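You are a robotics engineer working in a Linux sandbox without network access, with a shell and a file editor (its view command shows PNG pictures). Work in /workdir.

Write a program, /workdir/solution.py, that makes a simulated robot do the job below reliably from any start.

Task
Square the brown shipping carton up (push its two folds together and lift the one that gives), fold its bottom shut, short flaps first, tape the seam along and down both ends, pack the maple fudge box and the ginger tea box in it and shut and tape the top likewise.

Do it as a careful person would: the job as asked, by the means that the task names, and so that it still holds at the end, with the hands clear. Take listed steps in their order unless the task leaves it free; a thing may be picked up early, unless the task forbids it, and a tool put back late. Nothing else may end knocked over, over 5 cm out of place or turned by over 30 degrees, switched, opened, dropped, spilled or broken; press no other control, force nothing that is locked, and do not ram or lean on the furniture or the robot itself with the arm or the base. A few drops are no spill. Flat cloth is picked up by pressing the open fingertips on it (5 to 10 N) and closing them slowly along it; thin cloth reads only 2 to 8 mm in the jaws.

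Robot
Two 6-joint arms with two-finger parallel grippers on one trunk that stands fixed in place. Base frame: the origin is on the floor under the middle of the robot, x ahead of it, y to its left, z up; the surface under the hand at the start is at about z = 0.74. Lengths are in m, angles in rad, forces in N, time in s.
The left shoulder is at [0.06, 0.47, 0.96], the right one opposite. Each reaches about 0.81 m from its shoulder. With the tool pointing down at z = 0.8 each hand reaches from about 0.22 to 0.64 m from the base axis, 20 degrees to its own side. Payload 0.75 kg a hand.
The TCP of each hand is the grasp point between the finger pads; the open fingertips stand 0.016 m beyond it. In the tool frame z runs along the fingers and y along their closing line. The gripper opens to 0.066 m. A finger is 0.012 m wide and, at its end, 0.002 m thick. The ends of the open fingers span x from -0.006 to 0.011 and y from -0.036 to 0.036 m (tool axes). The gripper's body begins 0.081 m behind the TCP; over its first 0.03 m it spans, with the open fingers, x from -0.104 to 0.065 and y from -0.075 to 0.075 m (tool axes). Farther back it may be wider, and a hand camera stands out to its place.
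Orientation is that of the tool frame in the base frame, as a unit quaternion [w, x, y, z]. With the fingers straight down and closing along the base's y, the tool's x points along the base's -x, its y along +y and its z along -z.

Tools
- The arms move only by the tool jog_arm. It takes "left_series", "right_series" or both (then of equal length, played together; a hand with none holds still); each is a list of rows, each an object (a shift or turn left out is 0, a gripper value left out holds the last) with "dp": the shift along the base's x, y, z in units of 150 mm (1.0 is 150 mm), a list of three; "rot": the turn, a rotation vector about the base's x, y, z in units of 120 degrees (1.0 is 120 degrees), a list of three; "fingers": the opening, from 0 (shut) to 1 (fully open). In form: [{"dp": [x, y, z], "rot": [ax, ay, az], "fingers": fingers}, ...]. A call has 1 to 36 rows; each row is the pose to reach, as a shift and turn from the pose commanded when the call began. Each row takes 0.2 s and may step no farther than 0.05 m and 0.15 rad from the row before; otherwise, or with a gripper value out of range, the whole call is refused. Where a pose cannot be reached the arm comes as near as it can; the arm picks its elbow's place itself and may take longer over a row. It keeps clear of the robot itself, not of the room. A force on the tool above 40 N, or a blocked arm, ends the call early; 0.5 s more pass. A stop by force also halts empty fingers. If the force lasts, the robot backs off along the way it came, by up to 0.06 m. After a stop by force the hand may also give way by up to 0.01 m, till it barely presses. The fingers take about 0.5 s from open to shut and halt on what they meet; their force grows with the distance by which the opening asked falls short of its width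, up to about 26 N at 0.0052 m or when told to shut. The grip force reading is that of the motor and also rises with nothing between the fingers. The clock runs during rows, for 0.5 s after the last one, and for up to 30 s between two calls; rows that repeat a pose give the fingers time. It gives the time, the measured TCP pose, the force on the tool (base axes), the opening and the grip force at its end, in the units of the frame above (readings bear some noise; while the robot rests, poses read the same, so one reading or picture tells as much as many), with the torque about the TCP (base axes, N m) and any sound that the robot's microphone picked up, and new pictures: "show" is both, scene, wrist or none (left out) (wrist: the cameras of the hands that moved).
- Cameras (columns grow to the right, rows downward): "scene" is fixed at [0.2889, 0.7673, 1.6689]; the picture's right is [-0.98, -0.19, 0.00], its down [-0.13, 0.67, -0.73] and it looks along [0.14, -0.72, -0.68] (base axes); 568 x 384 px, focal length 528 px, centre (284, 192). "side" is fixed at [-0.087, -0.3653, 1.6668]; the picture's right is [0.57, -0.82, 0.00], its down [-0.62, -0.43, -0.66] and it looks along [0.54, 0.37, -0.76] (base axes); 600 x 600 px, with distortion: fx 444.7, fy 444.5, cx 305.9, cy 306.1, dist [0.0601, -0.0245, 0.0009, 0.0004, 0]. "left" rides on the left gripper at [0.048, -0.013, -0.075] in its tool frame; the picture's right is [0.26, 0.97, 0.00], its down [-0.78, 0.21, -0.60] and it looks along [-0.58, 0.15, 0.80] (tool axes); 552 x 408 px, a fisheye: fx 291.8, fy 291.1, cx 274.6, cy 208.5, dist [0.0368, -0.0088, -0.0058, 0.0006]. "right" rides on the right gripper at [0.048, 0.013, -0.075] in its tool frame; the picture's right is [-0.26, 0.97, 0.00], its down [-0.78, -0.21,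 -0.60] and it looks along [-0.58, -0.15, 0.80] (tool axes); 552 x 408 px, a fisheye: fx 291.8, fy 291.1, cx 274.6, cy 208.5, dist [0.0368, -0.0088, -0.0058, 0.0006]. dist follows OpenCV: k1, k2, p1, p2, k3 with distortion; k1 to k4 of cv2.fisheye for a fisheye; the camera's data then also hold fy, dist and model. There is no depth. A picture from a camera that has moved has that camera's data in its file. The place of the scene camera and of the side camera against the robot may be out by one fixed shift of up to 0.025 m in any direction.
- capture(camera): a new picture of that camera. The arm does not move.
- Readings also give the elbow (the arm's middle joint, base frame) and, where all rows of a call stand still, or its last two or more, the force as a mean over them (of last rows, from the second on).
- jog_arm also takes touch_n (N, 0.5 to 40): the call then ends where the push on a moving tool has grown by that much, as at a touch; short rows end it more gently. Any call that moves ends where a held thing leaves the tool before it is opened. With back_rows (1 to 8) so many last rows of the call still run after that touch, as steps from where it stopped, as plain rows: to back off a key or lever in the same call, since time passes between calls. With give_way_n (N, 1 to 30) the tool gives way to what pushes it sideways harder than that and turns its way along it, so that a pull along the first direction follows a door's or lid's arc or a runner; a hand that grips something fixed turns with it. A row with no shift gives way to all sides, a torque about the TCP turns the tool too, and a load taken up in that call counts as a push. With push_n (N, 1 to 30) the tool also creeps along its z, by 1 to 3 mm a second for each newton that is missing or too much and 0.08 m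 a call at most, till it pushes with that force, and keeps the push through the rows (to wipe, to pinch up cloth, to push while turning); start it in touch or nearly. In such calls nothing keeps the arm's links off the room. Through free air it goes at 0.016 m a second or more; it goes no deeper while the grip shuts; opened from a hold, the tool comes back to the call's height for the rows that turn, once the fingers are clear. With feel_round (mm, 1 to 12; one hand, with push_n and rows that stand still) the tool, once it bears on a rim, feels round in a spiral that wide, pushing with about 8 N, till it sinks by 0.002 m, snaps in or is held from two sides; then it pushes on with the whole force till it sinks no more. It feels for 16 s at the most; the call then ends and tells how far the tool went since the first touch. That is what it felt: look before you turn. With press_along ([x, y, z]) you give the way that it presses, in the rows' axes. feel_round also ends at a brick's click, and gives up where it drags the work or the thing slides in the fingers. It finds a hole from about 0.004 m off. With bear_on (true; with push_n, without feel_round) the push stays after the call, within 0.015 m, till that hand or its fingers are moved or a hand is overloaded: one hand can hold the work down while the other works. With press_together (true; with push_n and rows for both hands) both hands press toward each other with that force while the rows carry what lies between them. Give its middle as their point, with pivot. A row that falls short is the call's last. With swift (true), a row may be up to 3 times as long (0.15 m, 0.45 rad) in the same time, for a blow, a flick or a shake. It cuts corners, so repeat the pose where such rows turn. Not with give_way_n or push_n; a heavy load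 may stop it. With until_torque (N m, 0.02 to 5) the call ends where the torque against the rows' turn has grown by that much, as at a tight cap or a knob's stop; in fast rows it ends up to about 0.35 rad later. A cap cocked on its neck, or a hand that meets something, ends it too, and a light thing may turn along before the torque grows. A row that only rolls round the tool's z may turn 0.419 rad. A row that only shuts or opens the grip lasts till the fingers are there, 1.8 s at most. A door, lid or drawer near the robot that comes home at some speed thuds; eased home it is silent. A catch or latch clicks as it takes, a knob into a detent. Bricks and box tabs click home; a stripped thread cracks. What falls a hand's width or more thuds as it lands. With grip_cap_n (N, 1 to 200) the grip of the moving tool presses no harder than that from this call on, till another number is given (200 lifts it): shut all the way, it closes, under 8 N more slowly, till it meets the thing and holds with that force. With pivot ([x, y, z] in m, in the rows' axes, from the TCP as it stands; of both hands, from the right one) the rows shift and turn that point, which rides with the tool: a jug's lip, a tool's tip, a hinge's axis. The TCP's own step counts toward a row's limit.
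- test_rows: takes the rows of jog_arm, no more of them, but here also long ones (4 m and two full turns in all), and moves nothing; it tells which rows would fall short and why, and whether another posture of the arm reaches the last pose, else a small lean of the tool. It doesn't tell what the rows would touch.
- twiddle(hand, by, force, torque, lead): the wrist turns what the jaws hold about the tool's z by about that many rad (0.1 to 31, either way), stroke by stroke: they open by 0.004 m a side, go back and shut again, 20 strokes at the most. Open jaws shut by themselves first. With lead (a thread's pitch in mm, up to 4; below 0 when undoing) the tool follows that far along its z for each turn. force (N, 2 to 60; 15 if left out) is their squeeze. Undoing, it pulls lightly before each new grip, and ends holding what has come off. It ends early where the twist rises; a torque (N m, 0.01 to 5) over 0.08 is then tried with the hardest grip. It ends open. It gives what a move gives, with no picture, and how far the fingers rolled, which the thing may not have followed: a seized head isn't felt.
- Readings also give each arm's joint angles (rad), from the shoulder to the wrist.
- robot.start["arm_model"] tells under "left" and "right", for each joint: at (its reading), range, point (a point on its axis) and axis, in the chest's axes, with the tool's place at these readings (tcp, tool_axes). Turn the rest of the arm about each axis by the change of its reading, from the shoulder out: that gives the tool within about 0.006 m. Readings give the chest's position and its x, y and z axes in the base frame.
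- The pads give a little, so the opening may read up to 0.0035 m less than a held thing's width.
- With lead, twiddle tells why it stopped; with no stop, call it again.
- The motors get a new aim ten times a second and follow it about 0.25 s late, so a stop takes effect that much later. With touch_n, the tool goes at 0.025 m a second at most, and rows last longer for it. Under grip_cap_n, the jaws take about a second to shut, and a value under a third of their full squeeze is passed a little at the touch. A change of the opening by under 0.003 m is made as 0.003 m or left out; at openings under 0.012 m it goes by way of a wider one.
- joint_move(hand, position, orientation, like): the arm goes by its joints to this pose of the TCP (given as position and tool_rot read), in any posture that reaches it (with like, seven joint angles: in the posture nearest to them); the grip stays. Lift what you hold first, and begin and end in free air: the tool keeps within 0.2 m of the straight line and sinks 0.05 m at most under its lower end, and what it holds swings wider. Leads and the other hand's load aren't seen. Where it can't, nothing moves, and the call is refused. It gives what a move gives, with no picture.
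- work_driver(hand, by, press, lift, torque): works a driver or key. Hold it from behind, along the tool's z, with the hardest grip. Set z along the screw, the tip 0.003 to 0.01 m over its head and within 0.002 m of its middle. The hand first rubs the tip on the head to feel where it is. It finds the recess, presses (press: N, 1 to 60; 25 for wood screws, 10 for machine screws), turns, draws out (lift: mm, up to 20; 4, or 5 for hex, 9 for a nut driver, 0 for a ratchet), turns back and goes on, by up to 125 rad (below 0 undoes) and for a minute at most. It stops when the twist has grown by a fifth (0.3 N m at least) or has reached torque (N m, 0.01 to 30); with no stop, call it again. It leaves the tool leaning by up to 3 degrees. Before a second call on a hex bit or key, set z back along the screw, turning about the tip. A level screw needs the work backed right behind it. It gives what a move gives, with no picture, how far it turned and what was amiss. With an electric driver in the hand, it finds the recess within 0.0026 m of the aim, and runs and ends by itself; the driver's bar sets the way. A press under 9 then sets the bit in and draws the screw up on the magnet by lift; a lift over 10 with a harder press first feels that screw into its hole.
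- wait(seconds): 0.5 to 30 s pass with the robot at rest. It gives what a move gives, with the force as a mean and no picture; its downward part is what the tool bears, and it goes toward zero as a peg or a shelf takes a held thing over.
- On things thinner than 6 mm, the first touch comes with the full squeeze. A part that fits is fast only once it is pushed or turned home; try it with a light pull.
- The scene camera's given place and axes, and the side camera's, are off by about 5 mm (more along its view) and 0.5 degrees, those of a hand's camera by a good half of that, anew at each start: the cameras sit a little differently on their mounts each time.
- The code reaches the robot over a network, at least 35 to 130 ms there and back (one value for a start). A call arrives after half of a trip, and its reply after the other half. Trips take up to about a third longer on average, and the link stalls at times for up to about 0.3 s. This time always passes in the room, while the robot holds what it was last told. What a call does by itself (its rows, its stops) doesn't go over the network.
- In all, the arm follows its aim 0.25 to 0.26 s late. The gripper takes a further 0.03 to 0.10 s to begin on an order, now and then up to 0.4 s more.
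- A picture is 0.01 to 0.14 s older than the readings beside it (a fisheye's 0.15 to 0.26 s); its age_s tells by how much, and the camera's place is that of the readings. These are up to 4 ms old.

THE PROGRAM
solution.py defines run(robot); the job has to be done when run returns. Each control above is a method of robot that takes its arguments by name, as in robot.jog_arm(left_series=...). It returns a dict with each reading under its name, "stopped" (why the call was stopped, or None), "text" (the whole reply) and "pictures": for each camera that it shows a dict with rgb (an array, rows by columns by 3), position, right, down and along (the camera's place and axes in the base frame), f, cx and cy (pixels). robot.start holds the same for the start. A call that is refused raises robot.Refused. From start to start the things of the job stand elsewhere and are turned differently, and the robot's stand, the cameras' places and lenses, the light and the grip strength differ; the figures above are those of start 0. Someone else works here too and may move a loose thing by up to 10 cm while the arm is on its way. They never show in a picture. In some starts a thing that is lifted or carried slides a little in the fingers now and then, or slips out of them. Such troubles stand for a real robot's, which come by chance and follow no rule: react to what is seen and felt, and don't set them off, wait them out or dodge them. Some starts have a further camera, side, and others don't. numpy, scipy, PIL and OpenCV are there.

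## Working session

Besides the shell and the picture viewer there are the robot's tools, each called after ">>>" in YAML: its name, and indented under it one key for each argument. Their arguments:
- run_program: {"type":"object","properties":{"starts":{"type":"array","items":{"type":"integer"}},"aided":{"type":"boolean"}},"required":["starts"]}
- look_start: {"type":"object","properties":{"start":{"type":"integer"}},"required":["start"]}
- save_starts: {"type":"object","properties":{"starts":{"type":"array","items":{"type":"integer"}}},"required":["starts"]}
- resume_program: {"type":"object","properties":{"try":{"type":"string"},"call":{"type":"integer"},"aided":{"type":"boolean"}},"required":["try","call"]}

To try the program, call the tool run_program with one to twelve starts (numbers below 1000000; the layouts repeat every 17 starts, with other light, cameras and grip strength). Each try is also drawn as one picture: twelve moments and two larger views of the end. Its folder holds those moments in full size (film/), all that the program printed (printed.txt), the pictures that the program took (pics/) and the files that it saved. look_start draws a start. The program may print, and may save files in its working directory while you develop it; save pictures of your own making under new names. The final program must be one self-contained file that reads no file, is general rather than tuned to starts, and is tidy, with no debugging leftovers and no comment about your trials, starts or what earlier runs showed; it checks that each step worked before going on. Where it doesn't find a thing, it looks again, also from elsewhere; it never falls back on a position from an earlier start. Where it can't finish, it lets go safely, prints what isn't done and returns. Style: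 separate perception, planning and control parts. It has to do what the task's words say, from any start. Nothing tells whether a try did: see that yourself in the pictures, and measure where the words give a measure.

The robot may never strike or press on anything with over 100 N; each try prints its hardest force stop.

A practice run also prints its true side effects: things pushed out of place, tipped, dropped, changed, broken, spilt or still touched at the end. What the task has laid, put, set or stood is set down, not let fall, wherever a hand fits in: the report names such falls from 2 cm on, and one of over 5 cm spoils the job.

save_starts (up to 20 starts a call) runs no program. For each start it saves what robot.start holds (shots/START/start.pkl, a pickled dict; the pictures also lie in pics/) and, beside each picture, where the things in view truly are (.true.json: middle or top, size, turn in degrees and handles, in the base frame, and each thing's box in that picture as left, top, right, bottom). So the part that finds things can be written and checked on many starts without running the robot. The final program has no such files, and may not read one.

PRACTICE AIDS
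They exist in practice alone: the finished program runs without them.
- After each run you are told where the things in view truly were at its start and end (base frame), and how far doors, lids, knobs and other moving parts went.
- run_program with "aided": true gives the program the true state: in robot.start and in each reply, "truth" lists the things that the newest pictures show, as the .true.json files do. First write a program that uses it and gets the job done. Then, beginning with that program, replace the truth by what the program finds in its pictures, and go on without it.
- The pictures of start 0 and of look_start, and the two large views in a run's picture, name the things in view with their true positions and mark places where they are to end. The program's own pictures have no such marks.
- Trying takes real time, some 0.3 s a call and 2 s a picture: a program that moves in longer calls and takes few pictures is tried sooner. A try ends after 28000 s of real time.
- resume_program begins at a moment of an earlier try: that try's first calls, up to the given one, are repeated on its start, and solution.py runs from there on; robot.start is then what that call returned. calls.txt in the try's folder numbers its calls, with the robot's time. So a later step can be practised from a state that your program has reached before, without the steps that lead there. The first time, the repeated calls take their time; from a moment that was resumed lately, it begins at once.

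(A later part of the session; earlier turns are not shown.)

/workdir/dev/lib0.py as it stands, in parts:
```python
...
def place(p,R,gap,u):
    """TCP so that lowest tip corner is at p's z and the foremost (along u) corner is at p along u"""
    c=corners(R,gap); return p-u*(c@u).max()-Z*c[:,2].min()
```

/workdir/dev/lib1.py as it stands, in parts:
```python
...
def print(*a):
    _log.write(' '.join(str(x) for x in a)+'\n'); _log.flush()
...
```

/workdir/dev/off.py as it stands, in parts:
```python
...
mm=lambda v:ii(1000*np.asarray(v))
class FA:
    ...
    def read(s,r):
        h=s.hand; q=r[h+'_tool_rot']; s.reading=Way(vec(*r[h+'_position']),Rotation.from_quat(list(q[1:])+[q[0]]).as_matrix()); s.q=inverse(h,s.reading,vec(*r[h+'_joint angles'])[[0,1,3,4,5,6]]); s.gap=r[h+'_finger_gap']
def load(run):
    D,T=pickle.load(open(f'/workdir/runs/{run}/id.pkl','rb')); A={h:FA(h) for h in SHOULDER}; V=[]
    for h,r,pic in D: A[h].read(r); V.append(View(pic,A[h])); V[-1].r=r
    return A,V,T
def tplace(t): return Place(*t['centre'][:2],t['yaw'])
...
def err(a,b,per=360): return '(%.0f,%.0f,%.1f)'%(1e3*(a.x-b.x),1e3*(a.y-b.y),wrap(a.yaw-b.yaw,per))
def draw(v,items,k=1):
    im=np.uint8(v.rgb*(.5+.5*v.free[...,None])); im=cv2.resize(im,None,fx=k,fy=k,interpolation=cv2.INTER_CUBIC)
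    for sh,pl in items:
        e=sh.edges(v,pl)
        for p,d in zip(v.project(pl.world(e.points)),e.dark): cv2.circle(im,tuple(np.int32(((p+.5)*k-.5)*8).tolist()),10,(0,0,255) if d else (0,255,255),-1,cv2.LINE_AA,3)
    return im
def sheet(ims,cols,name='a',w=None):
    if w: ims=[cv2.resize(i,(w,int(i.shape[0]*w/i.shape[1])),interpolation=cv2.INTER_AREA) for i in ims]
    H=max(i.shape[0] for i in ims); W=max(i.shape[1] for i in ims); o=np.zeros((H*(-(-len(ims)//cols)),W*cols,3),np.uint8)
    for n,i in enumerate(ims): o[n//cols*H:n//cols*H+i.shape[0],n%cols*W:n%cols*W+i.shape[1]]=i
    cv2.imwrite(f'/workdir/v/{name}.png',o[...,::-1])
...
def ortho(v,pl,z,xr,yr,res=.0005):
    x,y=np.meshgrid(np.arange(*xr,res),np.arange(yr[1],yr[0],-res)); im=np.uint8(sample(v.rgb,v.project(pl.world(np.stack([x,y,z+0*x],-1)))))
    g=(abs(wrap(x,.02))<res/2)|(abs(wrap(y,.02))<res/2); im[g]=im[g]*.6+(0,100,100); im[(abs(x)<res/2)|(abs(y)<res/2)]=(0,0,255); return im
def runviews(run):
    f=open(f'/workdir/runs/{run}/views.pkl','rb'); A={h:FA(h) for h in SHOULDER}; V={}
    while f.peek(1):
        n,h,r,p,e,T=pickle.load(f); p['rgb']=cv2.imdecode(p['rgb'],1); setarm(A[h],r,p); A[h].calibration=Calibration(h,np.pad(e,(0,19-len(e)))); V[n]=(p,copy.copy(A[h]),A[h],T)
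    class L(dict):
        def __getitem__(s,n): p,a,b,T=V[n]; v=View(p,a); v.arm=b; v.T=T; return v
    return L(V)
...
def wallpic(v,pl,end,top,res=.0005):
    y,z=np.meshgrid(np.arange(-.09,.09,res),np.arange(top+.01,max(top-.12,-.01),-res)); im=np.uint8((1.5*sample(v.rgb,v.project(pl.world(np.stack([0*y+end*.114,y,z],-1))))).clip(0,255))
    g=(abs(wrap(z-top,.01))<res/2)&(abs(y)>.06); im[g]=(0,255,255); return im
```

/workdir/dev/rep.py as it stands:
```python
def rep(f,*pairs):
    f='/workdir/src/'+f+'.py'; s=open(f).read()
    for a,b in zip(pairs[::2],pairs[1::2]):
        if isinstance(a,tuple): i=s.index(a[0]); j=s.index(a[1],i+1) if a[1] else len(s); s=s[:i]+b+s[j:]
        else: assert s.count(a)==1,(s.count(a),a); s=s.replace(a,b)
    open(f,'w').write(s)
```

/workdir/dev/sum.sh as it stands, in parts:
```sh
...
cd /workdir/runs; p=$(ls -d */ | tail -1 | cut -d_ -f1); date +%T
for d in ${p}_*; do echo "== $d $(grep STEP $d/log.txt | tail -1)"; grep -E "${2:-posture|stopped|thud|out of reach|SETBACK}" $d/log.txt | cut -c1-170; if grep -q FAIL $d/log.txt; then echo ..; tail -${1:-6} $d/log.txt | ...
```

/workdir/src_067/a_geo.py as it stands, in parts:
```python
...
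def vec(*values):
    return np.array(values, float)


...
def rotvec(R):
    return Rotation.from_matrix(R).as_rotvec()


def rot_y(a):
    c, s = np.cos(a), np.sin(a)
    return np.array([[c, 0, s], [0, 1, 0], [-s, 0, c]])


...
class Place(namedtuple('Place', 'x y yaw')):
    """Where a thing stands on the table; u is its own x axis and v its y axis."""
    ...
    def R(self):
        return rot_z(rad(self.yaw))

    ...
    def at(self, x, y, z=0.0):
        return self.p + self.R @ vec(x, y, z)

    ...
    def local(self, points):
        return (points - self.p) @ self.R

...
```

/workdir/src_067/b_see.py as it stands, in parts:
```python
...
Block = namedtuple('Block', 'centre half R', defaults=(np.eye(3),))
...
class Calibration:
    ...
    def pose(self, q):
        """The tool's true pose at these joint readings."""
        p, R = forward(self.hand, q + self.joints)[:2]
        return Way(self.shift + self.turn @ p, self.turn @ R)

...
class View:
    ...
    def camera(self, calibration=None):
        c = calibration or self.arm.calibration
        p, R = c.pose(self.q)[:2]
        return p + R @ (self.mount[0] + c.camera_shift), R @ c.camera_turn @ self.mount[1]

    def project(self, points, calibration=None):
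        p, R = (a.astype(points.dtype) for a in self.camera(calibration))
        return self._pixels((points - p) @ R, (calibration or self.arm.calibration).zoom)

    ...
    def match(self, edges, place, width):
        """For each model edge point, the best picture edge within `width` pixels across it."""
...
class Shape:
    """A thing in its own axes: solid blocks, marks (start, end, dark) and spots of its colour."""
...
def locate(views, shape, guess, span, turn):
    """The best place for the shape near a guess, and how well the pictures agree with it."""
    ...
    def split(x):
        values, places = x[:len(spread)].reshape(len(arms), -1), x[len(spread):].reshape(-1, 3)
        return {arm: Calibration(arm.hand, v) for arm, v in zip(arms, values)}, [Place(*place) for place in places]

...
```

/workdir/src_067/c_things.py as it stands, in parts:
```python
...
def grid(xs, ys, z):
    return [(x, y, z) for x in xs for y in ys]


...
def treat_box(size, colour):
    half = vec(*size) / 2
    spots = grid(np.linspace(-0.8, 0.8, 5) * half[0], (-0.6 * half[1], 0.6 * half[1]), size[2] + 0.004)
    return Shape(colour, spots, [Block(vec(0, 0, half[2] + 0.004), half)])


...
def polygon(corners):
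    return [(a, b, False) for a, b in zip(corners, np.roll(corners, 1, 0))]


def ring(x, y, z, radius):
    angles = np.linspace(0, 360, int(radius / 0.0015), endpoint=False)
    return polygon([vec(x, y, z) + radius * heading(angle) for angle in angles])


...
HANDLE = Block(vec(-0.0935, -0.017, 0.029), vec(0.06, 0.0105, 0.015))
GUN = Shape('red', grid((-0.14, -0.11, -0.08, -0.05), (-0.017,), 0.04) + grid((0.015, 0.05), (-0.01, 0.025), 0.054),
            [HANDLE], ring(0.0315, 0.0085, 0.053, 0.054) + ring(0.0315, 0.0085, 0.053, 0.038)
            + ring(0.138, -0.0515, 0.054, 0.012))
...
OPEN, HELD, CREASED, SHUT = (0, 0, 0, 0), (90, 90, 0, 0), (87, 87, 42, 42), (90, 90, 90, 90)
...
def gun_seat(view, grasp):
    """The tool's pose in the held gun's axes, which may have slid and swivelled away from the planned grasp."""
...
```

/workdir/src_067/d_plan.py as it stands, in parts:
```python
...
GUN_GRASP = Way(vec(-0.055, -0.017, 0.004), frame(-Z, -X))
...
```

```bash
cd /workdir/runs; grep -B18 "SETBACK" 067_start1/log.txt | cut -c1-150; echo ======; grep -B10 -A8 "SETBACK" 067_start13/log.txt | sed 's/ b(90,90,90,90)//' | cut -c1-150; echo =====;  grep -B32 -A3 "SETBACK" 067_start0/log.txt | grep -E "see|SETB|slide" | cut -c1-150
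```

```text
   approach 223 (4,0) 0.6 (32)
    224 press l(1,-2,3)g31.5 C(430,-61,866) az-4 w87 b(90,90,90,90) t(0,0,-1,4) 
   meas (428,-64) -3.7 s0.57 w90 (90,90,86,84)
   approach 232 (1,-1) 0.2 (73)
    233 grasp r(1,1,0)g21.6  
    234 slide r(1,-3,0)g21.6 C(430,-61,866) az-4 w87 b(90,90,90,90) t(0,0,0,4) 
    235 lift r(0,3,1)g21.6  slip(-6,0,-2)(0,0,0)0.0
    236 hang r(1,2,-1)g21.6  slip(-5,-2,-2)(0,0,0)0.0
    239 bring r(-3,3,4)g21.6  slip(-4,-3,-3)(6,0,1)0.4
    243 behind r(0,0,1)g21.6  slip(-3,-3,-3)(6,0,1)0.5
    ! 244 heard: rip
    244 far_press l(1,-2,3)g31.2 r(3,0,-1)g26.3 C(430,-61,866) az-4 w87 b(90,90,90,90) t(0,0,-1,4) slip(-7,13,-2)(6,0,1)0.5
    ! 245 heard: rip, rip
    245 far_wall r(3,0,-4)g26.5  slip(-7,14,-3)(6,0,1)0.5
    246 far_ease l(1,-2,3)g30.9 r(-3,6,0)g22.1  slip(2,0,-3)(6,0,1)0.5
    ! 249 heard: rip
    249 far_edge r(4,-1,-3)g21.6  slip(3,-2,-3)(12,0,3)-3.1
    250 first_half r(4,-2,0)g21.6  slip(3,-2,-3)(9,1,3)-3.1
SETBACK 250 Setback while trying to tape the bottom: no tape came off
======
  see  496 red 0.03 (494,-553) -14.7 s0.78 [('(487,-552)', -15.0)]
  see w90 502 brown 0.03 (439,-73) -3.8 s0.69 
   cover 1.00
   meas (439,-73) -3.9 s0.68 w90 (90,90,90,90)
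   cover 1.00
STEP 12 put the tray back call 502 t 907 cpu 47
  see  505 green 0.03 (461,389) 32.1 s0.88 [('(460,386)', -147.0)]
   approach 510 (-1,-2) -0.0 (46)
    ! 511 stopped in row 9 (left hand): the force on the tool passed its limit at 40 N (the readings are from after the stop); the commanded pose is n
    511 pinch l(0,0,0)g3.8  
SETBACK 511 Setback while trying to put the tray back: a move ended early (stopped in row 9 (left hand): the force on the tool passed its limit at 40 
  see w90 521 brown 0.03 (438,-72) -3.9 s0.68 
   cover 1.00
   meas (439,-72) -3.9 s0.68 w90 (90,90,90,90)
  see  524 green 0.03 (461,387) 31.7 s0.88 [('(460,385)', -148.0)]
   approach 529 (-1,-2) -0.1 (44)
    530 pinch l(-1,-2,2)g3.8  
    531 slide l(1,14,2)g3.8  
    532 leave l(-2,-1,0)g26.7  
=====
  see  61 green 0.03 (541,148) 30.1 s0.72 [('(542,145)', -149.0)]
    68 slide l(2,-12,2)g3.9  
  see  74 green 0.03 (460,388) 29.4 s0.80 [('(463,385)', -150.0)]
  see w2 79 brown 0.03 (524,-294) -74.1 s0.52 
    86 slide r(8,-5,2)g19.6 C(456,-150,746) az-65 w2 b(0,-99,0,0) t(0,-99,0,0) 
  see w2 94 brown 0.03 (458,-147) -65.0 s0.63 
    103 slide l(-1,-2,1)g19.1 r(2,1,4)g18.9 C(438,-163,746) az-86 w2 b(0,-99,0,0) t(0,-99,0,0) 
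  see w2 111 brown 0.03 (440,-161) -85.3 s0.57 
    120 slide l(-2,-2,1)g19.1 r(4,0,4)g18.6 C(437,-163,746) az-86 w2 b(0,-99,0,0) t(0,-99,0,0) 
  see w2 128 brown 0.03 (440,-161) -85.4 s0.58 
    137 slide l(-2,-2,1)g19.6 r(5,0,4)g19.3  
  see w2 145 brown 0.03 (440,-162) -85.8 s0.58 
    154 slide l(2,0,1)g19.8 r(3,1,4)g19.6 C(433,-162,746) az-89 w2 b(0,-99,0,0) t(0,-99,0,0) 
SETBACK 155 Setback while trying to square the carton up: the flat carton does not slide into reach
  see w2 166 brown 0.03 (436,-160) -88.4 s0.63 
  see w2 170 brown 0.03 (436,-160) -88.5 s0.62 
```

```bash
cd /workdir
ls runs/067_start6 runs/067_start6/film; cat dev/off.py dev/t4.py dev/mont.py; for d in runs/067_*; do echo $d; grep -E " (near_edge|near_press|near_wall|behind|far_press) " $d/log.txt | sed -E 's/ l\([^)]*\)g[0-9.]*//; s/C\(.*slip/slip/; s/^ *[0-9]+ //; s/ +slip.*//' | tr '\n' ' ' | sed 's/behind/\n  behind/g; s/near_//g; s/ r(/(/g'; echo; done
```

```text
runs/067_start6:
calls.txt
film
film.png
joints.pkl
log.txt
pics
printed.txt
solution.py
state.pkl
views.pkl

runs/067_start6/film:
00_0s.png
01_33s.png
02_72s.png
03_97s.png
04_137s.png
05_207s.png
06_298s.png
07_418s.png
08_575s.png
09_675s.png
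10_791s.png
11_879s.png
import pickle,time,sys,json,glob
for f in('a_geo','b_see','c_things','d_plan','e_ctl','f_job'): exec(compile(open(f'/workdir/src/{f}.py').read(),f,'exec'))
np.set_printoptions(precision=3,suppress=True,linewidth=200)
ii=lambda v:'('+','.join(str(int(round(x))) for x in v)+')'
mm=lambda v:ii(1000*np.asarray(v))
class FA:
    def __init__(s,h): s.hand=h; s.calibration=Calibration(h)
    def read(s,r):
        h=s.hand; q=r[h+'_tool_rot']; s.reading=Way(vec(*r[h+'_position']),Rotation.from_quat(list(q[1:])+[q[0]]).as_matrix()); s.q=inverse(h,s.reading,vec(*r[h+'_joint angles'])[[0,1,3,4,5,6]]); s.gap=r[h+'_finger_gap']
def load(run):
    D,T=pickle.load(open(f'/workdir/runs/{run}/id.pkl','rb')); A={h:FA(h) for h in SHOULDER}; V=[]
    for h,r,pic in D: A[h].read(r); V.append(View(pic,A[h])); V[-1].r=r
    return A,V,T
def tplace(t): return Place(*t['centre'][:2],t['yaw'])
def tflat(T):
    a=vec(*T['left wall']['centre']); b=vec(*T['back wall']['pivot']); u=unit((b-a)*(1,1,0)); o=(a+.11*u+b-.185*u)/2; return Place(*o[:2],azimuth(u))
def err(a,b,per=360): return '(%.0f,%.0f,%.1f)'%(1e3*(a.x-b.x),1e3*(a.y-b.y),wrap(a.yaw-b.yaw,per))
def draw(v,items,k=1):
    im=np.uint8(v.rgb*(.5+.5*v.free[...,None])); im=cv2.resize(im,None,fx=k,fy=k,interpolation=cv2.INTER_CUBIC)
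    for sh,pl in items:
        e=sh.edges(v,pl)
        for p,d in zip(v.project(pl.world(e.points)),e.dark): cv2.circle(im,tuple(np.int32(((p+.5)*k-.5)*8).tolist()),10,(0,0,255) if d else (0,255,255),-1,cv2.LINE_AA,3)
    return im
def sheet(ims,cols,name='a',w=None):
    if w: ims=[cv2.resize(i,(w,int(i.shape[0]*w/i.shape[1])),interpolation=cv2.INTER_AREA) for i in ims]
    H=max(i.shape[0] for i in ims); W=max(i.shape[1] for i in ims); o=np.zeros((H*(-(-len(ims)//cols)),W*cols,3),np.uint8)
    for n,i in enumerate(ims): o[n//cols*H:n//cols*H+i.shape[0],n%cols*W:n%cols*W+i.shape[1]]=i
    cv2.imwrite(f'/workdir/v/{name}.png',o[...,::-1])
def startviews(n,A):
    r=pickle.load(open(f'/workdir/shots/{n}/start.pkl','rb')); o=[]
    for h in A: A[h].read(r); o.append(View(r['pictures'][h],A[h]))
    return o
def loadcal(n):
    A,V,T=load(f'054_start{n}')
    for h,e in pickle.load(open(f'cal{n}.pkl','rb')).items(): A[h].calibration=Calibration(h,np.pad(e,(0,19-len(e))))
    return A,V+startviews(n,A),T
def ortho(v,pl,z,xr,yr,res=.0005):
    x,y=np.meshgrid(np.arange(*xr,res),np.arange(yr[1],yr[0],-res)); im=np.uint8(sample(v.rgb,v.project(pl.world(np.stack([x,y,z+0*x],-1)))))
    g=(abs(wrap(x,.02))<res/2)|(abs(wrap(y,.02))<res/2); im[g]=im[g]*.6+(0,100,100); im[(abs(x)<res/2)|(abs(y)<res/2)]=(0,0,255); return im
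def runviews(run):
    f=open(f'/workdir/runs/{run}/views.pkl','rb'); A={h:FA(h) for h in SHOULDER}; V={}
    while f.peek(1):
        n,h,r,p,e,T=pickle.load(f); p['rgb']=cv2.imdecode(p['rgb'],1); setarm(A[h],r,p); A[h].calibration=Calibration(h,np.pad(e,(0,19-len(e)))); V[n]=(p,copy.copy(A[h]),A[h],T)
    class L(dict):
        def __getitem__(s,n): p,a,b,T=V[n]; v=View(p,a); v.arm=b; v.T=T; return v
    return L(V)
import copy

def setarm(a,r,p):
    if isinstance(r,tuple): a.reading,a.q,a.gap=Way(*r[0]),r[1],r[2]; return
    m=startviews(0,{a.hand:FA(a.hand)})[0].mount; R=Rotation.from_matrix(np.c_[p['right'],p['down'],p['along']]).as_matrix()@m[1].T; a.reading=Way(p['position']-R@m[0],R); a.q=inverse(a.hand,a.reading); a.gap=.066
def wallpic(v,pl,end,top,res=.0005):
    y,z=np.meshgrid(np.arange(-.09,.09,res),np.arange(top+.01,max(top-.12,-.01),-res)); im=np.uint8((1.5*sample(v.rgb,v.project(pl.world(np.stack([0*y+end*.114,y,z],-1))))).clip(0,255))
    g=(abs(wrap(z-top,.01))<res/2)&(abs(y)>.06); im[g]=(0,255,255); return im
exec(open('off.py').read())
import re
ims=[]
for run in sorted(glob.glob('/workdir/runs/%s_*'%sys.argv[1])):
    run=run.split('/')[-1]; V=runviews(run); L=open(f'/workdir/runs/{run}/log.txt').read()
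    if 'STEP 8' not in L: continue
    L=L[L.index('STEP 8'):]
    m=re.search(r'see w(\d+) (\d+) brown \S+ \((-?\d+),(-?\d+)\) (\S+)',L)
    w,c,x,y,a=map(float,m.groups()); c=int(c); pl=Place(x/1e3,y/1e3,a); print(run,c,pl)
    for v,end in((V[c-1],-1),(V[c],1)):
        im=wallpic(v,pl,end,.1,.0007); cv2.putText(im,run[4:]+(' near' if end>0 else ' far'),(5,15),0,.5,(255,255,255),1); ims.append(im)
sheet(ims,4)
#!/usr/bin/env python3
# mont.py out cols width files...   (file may be name:x0,y0,x1,y1)
import sys,os
from PIL import Image,ImageDraw
out,cols,w=sys.argv[1],int(sys.argv[2]),int(sys.argv[3]); ims=[]
for f in sys.argv[4:]:
    n,_,c=f.partition(':'); im=Image.open(n).convert('RGB')
    if c: im=im.crop(tuple(map(int,c.split(','))))
    im=im.resize((w,int(im.height*w/im.width)),Image.LANCZOS); d=ImageDraw.Draw(im); t=os.path.basename(n)[:-4]
    d.rectangle((0,0,6*len(t)+4,12),fill='black'); d.text((2,0),t,fill='yellow'); ims.append(im)
rows=[ims[i:i+cols] for i in range(0,len(ims),cols)]
W=Image.new('RGB',(w*cols,sum(max(i.height for i in r) for r in rows))); y=0
for r in rows:
    for k,i in enumerate(r): W.paste(i,(k*w,y))
    y+=max(i.height for i in r)
W.save('/workdir/v/'+out+'.png')
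runs/067_start0

  behind(-1,1,0)g21.6 far_press(3,-1,-2)g26.7 edge(3,0,2)g21.6 press(4,0,1)g26.9 wall(3,1,3)g26.9 
  behind(0,1,1)g21.6 far_press(-1,1,0)g26.7 edge(4,0,2)g21.6 press(4,0,1)g26.9 wall(2,-2,0)g26.9 
runs/067_start1

  behind(0,0,1)g21.6 far_press(3,0,-1)g26.3 
  behind(0,-1,-1)g21.6 far_press(2,0,-2)g26.3 edge(5,0,1)g21.6 press(2,1,-1)g25.2 wall(2,2,3)g25.5 
  behind(0,0,2)g21.6 far_press(-1,1,-2)g26.0 edge(3,1,1)g21.6 press(2,1,1)g26.0 wall(0,-1,-2)g26.0 
runs/067_start10

  behind(0,0,0)g21.8 far_press(2,1,-3)g26.4 edge(3,2,0)g21.8 press(2,1,-1)g26.4 wall(3,1,1)g26.6 
  behind(1,-1,-3)g21.8 far_press(-1,0,-5)g26.4 edge(5,1,4)g22.0 press(20,-4,-3)g21.8 
  behind(1,1,-2)g21.8 far_press(-1,2,-3)g26.4 edge(1,2,-2)g21.8 press(2,1,-1)g26.8 wall(1,-1,-2)g26.8 
runs/067_start12

  behind(0,0,0)g21.7 far_press(2,-3,-3)g26.6 edge(4,-1,0)g21.7 press(3,-1,0)g25.5 wall(2,0,1)g25.5 
  behind(0,0,1)g21.7 far_press(0,0,-1)g26.6 edge(3,0,1)g21.7 press(2,0,-1)g25.8 wall(1,-1,-2)g25.8 
runs/067_start13

  behind(0,0,2)g21.6 far_press(3,-1,-3)g25.8 edge(5,-1,1)g21.6 press(2,-1,-1)g25.2 wall(2,1,1)g25.4 
  behind(0,0,1)g21.6 far_press(1,0,-2)g25.8 edge(2,0,1)g21.6 press(0,0,0)g25.6 wall(-1,-2,-2)g25.6 
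runs/067_start2

  behind(0,0,1)g21.7 far_press(3,-1,-3)g26.3 edge(6,0,2)g21.7 press(2,-1,-1)g25.4 wall(1,1,3)g25.4 
  behind(0,1,0)g21.7 far_press(-2,1,0)g26.4 edge(2,2,3)g21.7 press(0,1,2)g25.6 wall(-1,-1,0)g25.5 
runs/067_start6

  behind(0,0,0)g21.6 far_press(2,-1,-3)g26.1 edge(3,0,-1)g21.6 press(2,0,-1)g25.2 wall(0,1,1)g25.2 
  behind(0,0,1)g21.6 far_press(0,0,-1)g26.1 edge(3,2,2)g21.6 press(1,2,0)g25.5 wall(-1,0,-1)g25.5 
runs/067_start9

  behind(-1,0,0)g21.8 far_press(-1,-1,-4)g26.2 edge(2,-1,0)g21.8 press(0,-1,-3)g25.7 wall(-1,0,1)g25.7 
  behind(-1,0,-1)g21.8 far_press(-1,2,-3)g25.8 edge(3,2,7)g21.8 press(19,-3,0)g21.8 
  behind(-1,0,1)g21.8 far_press(-2,4,1)g25.8 edge(0,1,4)g21.8 press(0,1,2)g26.2 wall(-2,-2,-1)g26.2 
```

```bash
cd /workdir/dev; cat > t6.py <<'E'
# t6.py RUN : end walls after the top tape (near: right wrist camera, whole: last film frame)
exec(open('off.py').read())
import re
from PIL import Image
ims=[];im2=[]
for run in sorted(glob.glob('/workdir/runs/%s_*'%sys.argv[1])):
    run=run.split('/')[-1]; V=runviews(run); L=open(f'/workdir/runs/{run}/log.txt').read()
    if 'STEP 12' not in L: continue
    m=re.findall(r'see w(\d+) (\d+) brown \S+ \((-?\d+),(-?\d+)\) (\S+)',L[:L.index('STEP 12')])[-1]
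    w,c,x,y,a=map(float,m); c=int(c); pl=Place(x/1e3,y/1e3,a)
    v=min((V[c-1],V[c]),key=lambda v:pl.local(v.camera()[0])[0])
    im=wallpic(v,pl,-1,.1045,.0007); cv2.putText(im,run[4:]+' near',(5,15),0,.5,(255,255,255),1); ims.append(im)
    print(run,mm(pl.local(v.camera()[0])),Image.open(sorted(glob.glob(f'/workdir/runs/{run}/film/*'))[-1]).size,json.load(open(glob.glob(f'/workdir/shots/{run.split("start")[1]}/pics/*scene.json')[0]))['position'])
sheet(ims,4)
E
python3 t6.py 067; ./mont.py b 4 400 ../runs/067_*/film/11_*
```

```text
067_start0 (-143,311,431) (640, 400) [0.2889, 0.7673, 1.6689]
067_start1 (-139,316,434) (640, 400) [0.246, -0.757, 1.4321]
067_start10 (-163,296,433) (640, 400) [-0.11, 0.671, 1.6365]
067_start12 (-142,312,438) (640, 400) [-0.1516, 0.4313, 1.5727]
067_start13 (-138,311,432) (640, 400) [0.2573, -0.7047, 1.4333]
067_start2 (-145,306,430) (640, 400) [0.3207, -0.7761, 1.4395]
067_start6 (-124,317,430) (640, 400) [1.0404, 0.5064, 1.7045]
067_start9 (-149,301,431) (640, 400) [0.1643, -0.6027, 1.5093]
```

View /workdir/v/b.png

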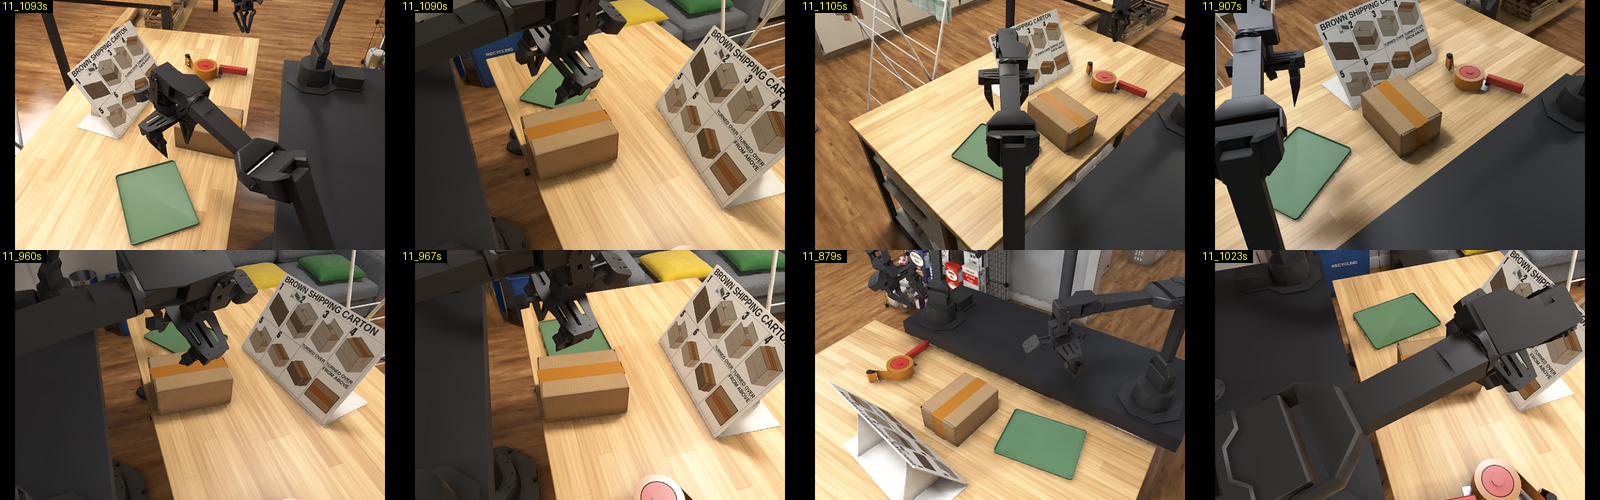

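```bash
cd /workdir/dev; cat > snd.py <<'E'
# snd.py RUN : sounds per taping leg
import re,glob,sys
for f in sorted(glob.glob('/workdir/runs/%s_*/log.txt'%sys.argv[1])):
    o=f.split('/')[-2][4:]; H={}
    for l in open(f):
        m=re.match(r'\s+! (\d+) .*heard: (.*)',l)
        if m: H[m[1]]=''.join(w[0] for w in re.findall('rip|snap|thud',m[2]))
        m=re.match(r'\s+(\d+) (far_\w+|near_\w+|first_half|second_half|tear) ',l)
        if m: o+=('\n   ' if m[2]=='far_press' else '|')+H.get(m[1],'')
    print(o.replace('\n','   '))
E
python3 snd.py 067;  python3 snd.py 066; python3 t4.py 067 >/dev/null
```

```text
start0      r|r||r|r|rrr|r|r|r||s      r|r||r|rr|rrr||r|rsr||s
start1      r|rr||r|      r|rr||r|rr|rrrr|r|r|rr||s      r|rr||r|rr|rrrr|r|r|rrsr|r|s
start10      |rr||r|rr|rrrr|r|r|r||s      r|rr||r|rr|rrrr|r|s      r|rr||r|rr|rrrr|r|r|rsr||s
start12      r|rr||r|rr|rrrrr|r|r|rr||s      r|r||r|rr|rrrr|r|r|rrsr||s
start13      r|r||r|rr|rrrr|r|r|rr||s      r|r||r|rr|rrrr|r|r|rrsr|r|s
start2      |rr||r|rr|rrrr|r|r|rr||s      r|rr||r|rr|rrrrrr||r|rrsr||s
start6      r|rr||r|rr|rrrrr|r|r|rr||s      r|r||r|rr|rrrr|r|r|rrsr||s
start9      r|rr||r|rr|rrrr|r|r|r||s      r|r||r|rr|rrrr|r|s      r|rr||r|rr|rrrr|r|r|rsr|r|s
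start0      |r||r|rr|rrrr|r|r|r||s
start12      |r||r|rr|rrrr|r|r|rr||s      ||      r|sr|      r|srr|
start13      |rr||r|rr|rrrr|r|r|rr||s
start2      |r||r|rr|rrrr|r|r|r||s      r|srr|      r|rsr|
start3      |r||rr      |rr||r|rr|rrrr|r|r|rr||s
start6      |rr||r|rr|rrrr|r|r|rr||s      r|srr|      r|srr|      r|srr|
start8      |rr||r|rr|rrrr|r|r|rr||s      r|srr|      r|srr|      r|srr|
start9      |rr||r|rr|rrrr|r|r|rr||s      rsrsr|srr|      r|srr|
```

View /workdir/v/a.png

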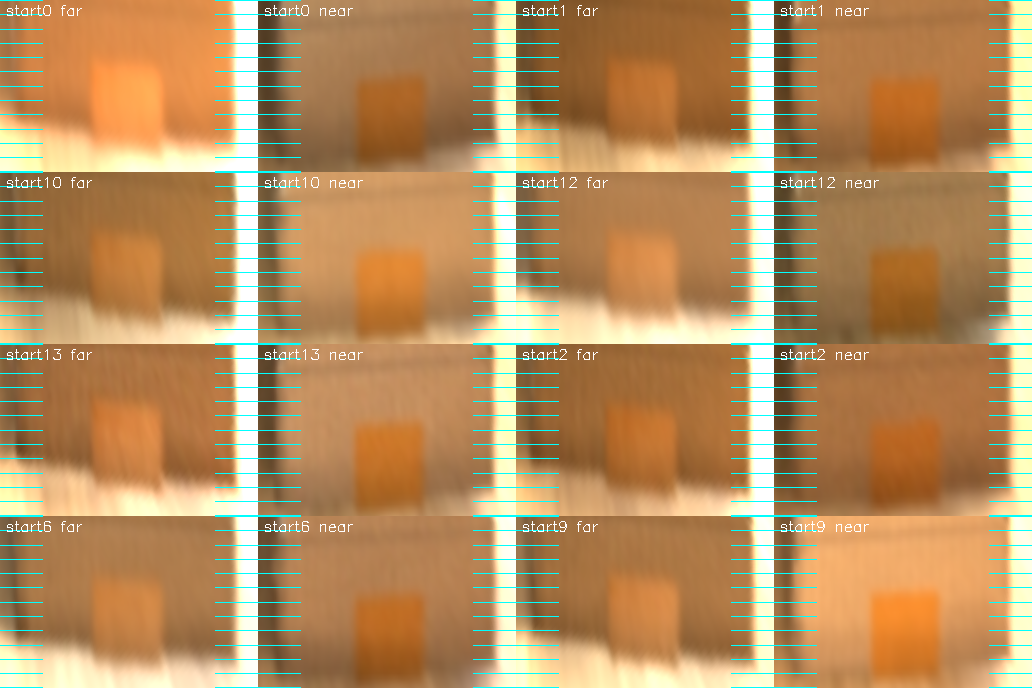

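```bash
cd /workdir/dev; cat > g1.py <<'E'
exec(open('off.py').read())
ims=[]
for run,cs in(('066_start3',(307,310,313)),('066_start2',(544,547,550))):
    V=runviews(run)
    for c in cs:
        v=V[c]; t=v.T['red tape gun']; print(run,c,t['centre'],t['yaw'],mm(v.camera()[0]))
        ims.append(ortho(v,tplace(t),.05,(-.19,.19),(-.1,.1),.0008))
sheet(ims,3)
E
python3 g1.py
```

```text
066_start3 307 [0.473, -0.651, 0.767] -164.0 (298,-401,1148)
066_start3 310 [0.473, -0.651, 0.767] -164.0 (238,-338,1133)
066_start3 313 [0.473, -0.651, 0.767] -164.0 (262,-491,1133)
066_start2 544 [0.58, -0.398, 0.767] -142.0 (354,-322,1144)
066_start2 547 [0.581, -0.398, 0.767] -143.0 (280,-259,1129)
066_start2 550 [0.582, -0.399, 0.767] -143.0 (340,-430,1129)
```

View /workdir/v/a.png

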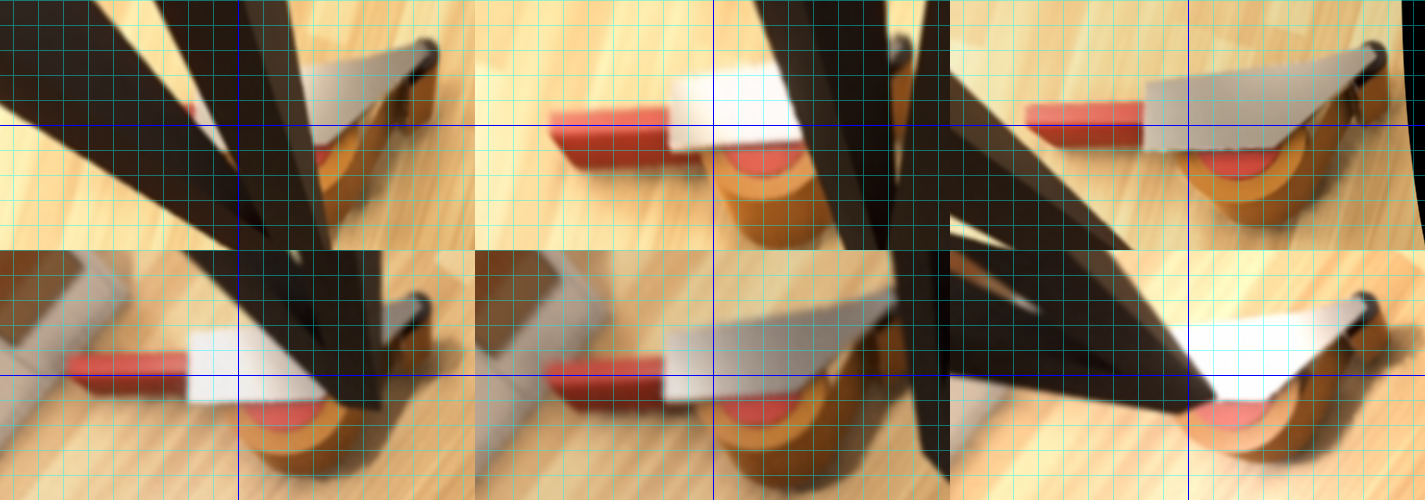

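```bash
cd /workdir/dev; cat > g2.py <<'E'
exec(open('off.py').read())
import re
for run in sorted(glob.glob('/workdir/runs/%s_*'%sys.argv[1])):
    run=run.split('/')[-1]; V=runviews(run); L=open(f'/workdir/runs/{run}/log.txt').read()
    for m in re.finditer(r'(\d+) far_ease',L):
        c=int(m[1])+2; o=run[4:]
        for k in (max(k for k in V if k<c),c):
            v=V[k]; t=v.T['red tape gun']; s=gun_seat(v,GUN_GRASP); P=v.arm.calibration.pose(v.q); G=P.R@s.R.T
            o+='  est%s sw%.1f tilt est %.1f true %s'%(mm(GUN_GRASP.p-s.p),deg(rotvec(s.R@GUN_GRASP.R.T)[1]),deg(np.arccos(G[2,2])),t.get('tilt'))
        print(o)
print(t)
E
python3 g2.py 067; cd ../runs; grep -h "approach" 06[5-7]_*/log.txt | awk '{split(substr($3,2,length($3)-2),a,","); if (a[1]^2+a[2]^2>50) print}' | head -20
```

```text
start0  est(7,0,3) sw0.8 tilt est 90.2 true 90  est(10,0,7) sw-1.3 tilt est 92.3 true 90
start0  est(6,0,-1) sw0.9 tilt est 90.3 true 89  est(11,0,2) sw-1.9 tilt est 92.8 true 91
start1  est(6,0,1) sw0.5 tilt est 90.2 true 89  est(12,0,3) sw-3.1 tilt est 93.8 true 90
start1  est(5,0,0) sw0.5 tilt est 90.8 true 90  est(10,0,2) sw-0.8 tilt est 91.6 true 89
start1  est(6,0,3) sw0.2 tilt est 89.9 true 89  est(12,0,4) sw-2.9 tilt est 93.4 true 91
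start10  est(3,0,2) sw0.3 tilt est 90.2 true 89  est(7,0,4) sw-0.9 tilt est 91.8 true 90
start10  est(2,0,2) sw0.4 tilt est 90.5 true 89  est(8,0,3) sw-1.6 tilt est 92.1 true 90
start10  est(2,0,2) sw0.3 tilt est 90.2 true 89  est(8,0,3) sw-1.0 tilt est 91.5 true 90
start12  est(5,0,0) sw0.6 tilt est 90.3 true 89  est(8,0,4) sw-1.0 tilt est 92.0 true 89
start12  est(6,0,0) sw0.5 tilt est 90.2 true 89  est(10,0,3) sw-2.8 tilt est 93.5 true 91
start13  est(6,0,1) sw0.1 tilt est 90.6 true 90  est(10,0,4) sw-1.4 tilt est 92.0 true 89
start13  est(6,0,1) sw0.5 tilt est 90.5 true 90  est(9,0,5) sw-2.5 tilt est 93.0 true 91
start2  est(6,0,2) sw0.3 tilt est 90.5 true 90  est(9,0,6) sw-2.2 tilt est 92.7 true 90
start2  est(8,0,3) sw0.3 tilt est 90.2 true 89  est(11,0,7) sw-4.2 tilt est 94.7 true 92
start6  est(5,0,1) sw0.7 tilt est 90.1 true 89  est(9,0,5) sw-1.1 tilt est 92.0 true 90
start6  est(6,0,2) sw4.8 tilt est 90.1 true 88  est(9,0,4) sw2.7 tilt est 92.2 true 90
start9  est(8,0,3) sw-0.5 tilt est 90.4 true 89  est(13,0,4) sw-1.3 tilt est 91.3 true 90
start9  est(6,0,2) sw0.4 tilt est 90.4 true 89  est(10,0,5) sw-2.5 tilt est 93.2 true 91
start9  est(7,0,3) sw0.2 tilt est 90.3 true 89  est(14,0,3) sw-1.9 tilt est 92.2 true 91
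{'name': 'red tape gun', 'centre': [0.583, -0.079, 0.987], 'size': [0.307, 0.125, 0.058], 'yaw': -1.0, 'tilt': 91, 'foot_top_z': [0.823, 1.151], 'handles': [[0.546, -0.078, 1.075]]}
   approach 569 (-7,-4) -1.2 (61)
   approach 526 (-7,-3) -0.2 (59)
```

```bash
cd /workdir/dev; cat rep.py; cat > ed.py <<'E'
from rep import rep
rep('c_things',
"""FUDGE = treat_box((0.135, 0.048, 0.072), 'orange')
TEA = treat_box((0.125, 0.052, 0.070), 'purple')
""","""FUDGE, FUDGE_TOPPLED = treat_box((0.135, 0.048, 0.072), 'orange'), treat_box((0.135, 0.072, 0.048), 'orange')
TEA, TEA_TOPPLED = treat_box((0.125, 0.052, 0.070), 'purple'), treat_box((0.125, 0.070, 0.052), 'purple')
""",
"""HANDLE = Block(vec(-0.0935, -0.017, 0.029), vec(0.06, 0.0105, 0.015))
""","""HANDLE = vec(0.06, 0.0105, 0.015)
""",
"""            [HANDLE], ring(0.0315, 0.0085, 0.053, 0.054) + ring(0.0315, 0.0085, 0.053, 0.038)
            + ring(0.138, -0.0515, 0.054, 0.012))
""","""            [Block(vec(-0.0935, -0.017, 0.029), HANDLE)],
            ring(0.0315, 0.0085, 0.053, 0.054) + ring(0.0315, 0.0085, 0.053, 0.038) + ring(0.138, -0.0515, 0.054, 0.012))
GUN_PLATE_UP = Shape('red', grid((-0.14, -0.12, -0.1, -0.08), (0.017,), 0.03) + grid((0.02, 0.045), (-0.032,), 0.051),
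                     [Block(vec(-0.0935, 0.017, 0.02), HANDLE, rot_y(-0.07)),
                      Block(vec(0.025, 0.015, 0.055), vec(0.065, 0.035, 0.0001))],
                     ring(0.0315, -0.0085, 0.051, 0.054) + ring(0.0315, -0.0085, 0.051, 0.038))
""",
"OPEN, HELD, CREASED, SHUT = (0, 0, 0, 0), (90, 90, 0, 0), (87","OPEN, CREASED, SHUT = (0, 0, 0, 0), (87")
E
python3 ed.py; cat > g1.py <<'E'
exec(open('off.py').read())
def mk(P,z=.051,cx=.0315):
    return Shape('red',GUN_PLATE_UP.spots,GUN_PLATE_UP.blocks[:1],[m for r in(.038,.054) for m in ring(cx,-.0085,z,r) if m[0][1]<-.02]+polygon([vec(x,y,.052+.07*x) for x,y in P]))
sh=mk([(-.042,.034),(-.042,-.02),(.062,-.017),(.143,.052),(.138,.061)])
ims=[]
for run,cs in(('066_start3',(307,310,313)),('066_start2',(544,547,550))):
    V=runviews(run)
    for c in cs:
        v=V[c]; t=v.T['red tape gun']; s=locate([v],sh,tplace(t),.02,5); w=locate([v],sh,Place(.48,-.48,0),.22,180); n=locate([v],GUN,tplace(t),.06,180)
        print(c,'%.2f'%s.score,err(s.place,tplace(t)),'wide %.2f'%w.score,err(w.place,tplace(t)),'normal %.2f'%n.score)
        im=draw(v,[(sh,s.place)],2); x,y=np.int32(2*v.project(s.place.at(0,0,.04))); im=np.pad(im,((250,250),(250,250),(0,0))); ims.append(im[y+30:y+470,x+50:x+450])
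sheet(ims,3)
E
python3 g1.py
```

```text
def rep(f,*pairs):
    f='/workdir/src/'+f+'.py'; s=open(f).read()
    for a,b in zip(pairs[::2],pairs[1::2]):
        if isinstance(a,tuple): i=s.index(a[0]); j=s.index(a[1],i+1) if a[1] else len(s); s=s[:i]+b+s[j:]
        else: assert s.count(a)==1,(s.count(a),a); s=s.replace(a,b)
    open(f,'w').write(s)
307 0.00 (33,20,-2.8) wide 0.00 (131,131,-111.9) normal 0.00
310 0.65 (-8,-4,-0.9) wide 0.65 (-8,-4,-0.9) normal 0.29
313 0.56 (-6,0,-2.8) wide 0.56 (-6,0,-2.8) normal 0.20
544 0.49 (-3,2,-2.7) wide 0.49 (-3,2,-2.7) normal 0.33
547 0.53 (-3,1,-1.8) wide 0.53 (-3,1,-1.8) normal 0.34
550 0.23 (-3,-1,-2.4) wide 0.23 (-3,-1,-2.5) normal 0.08
```

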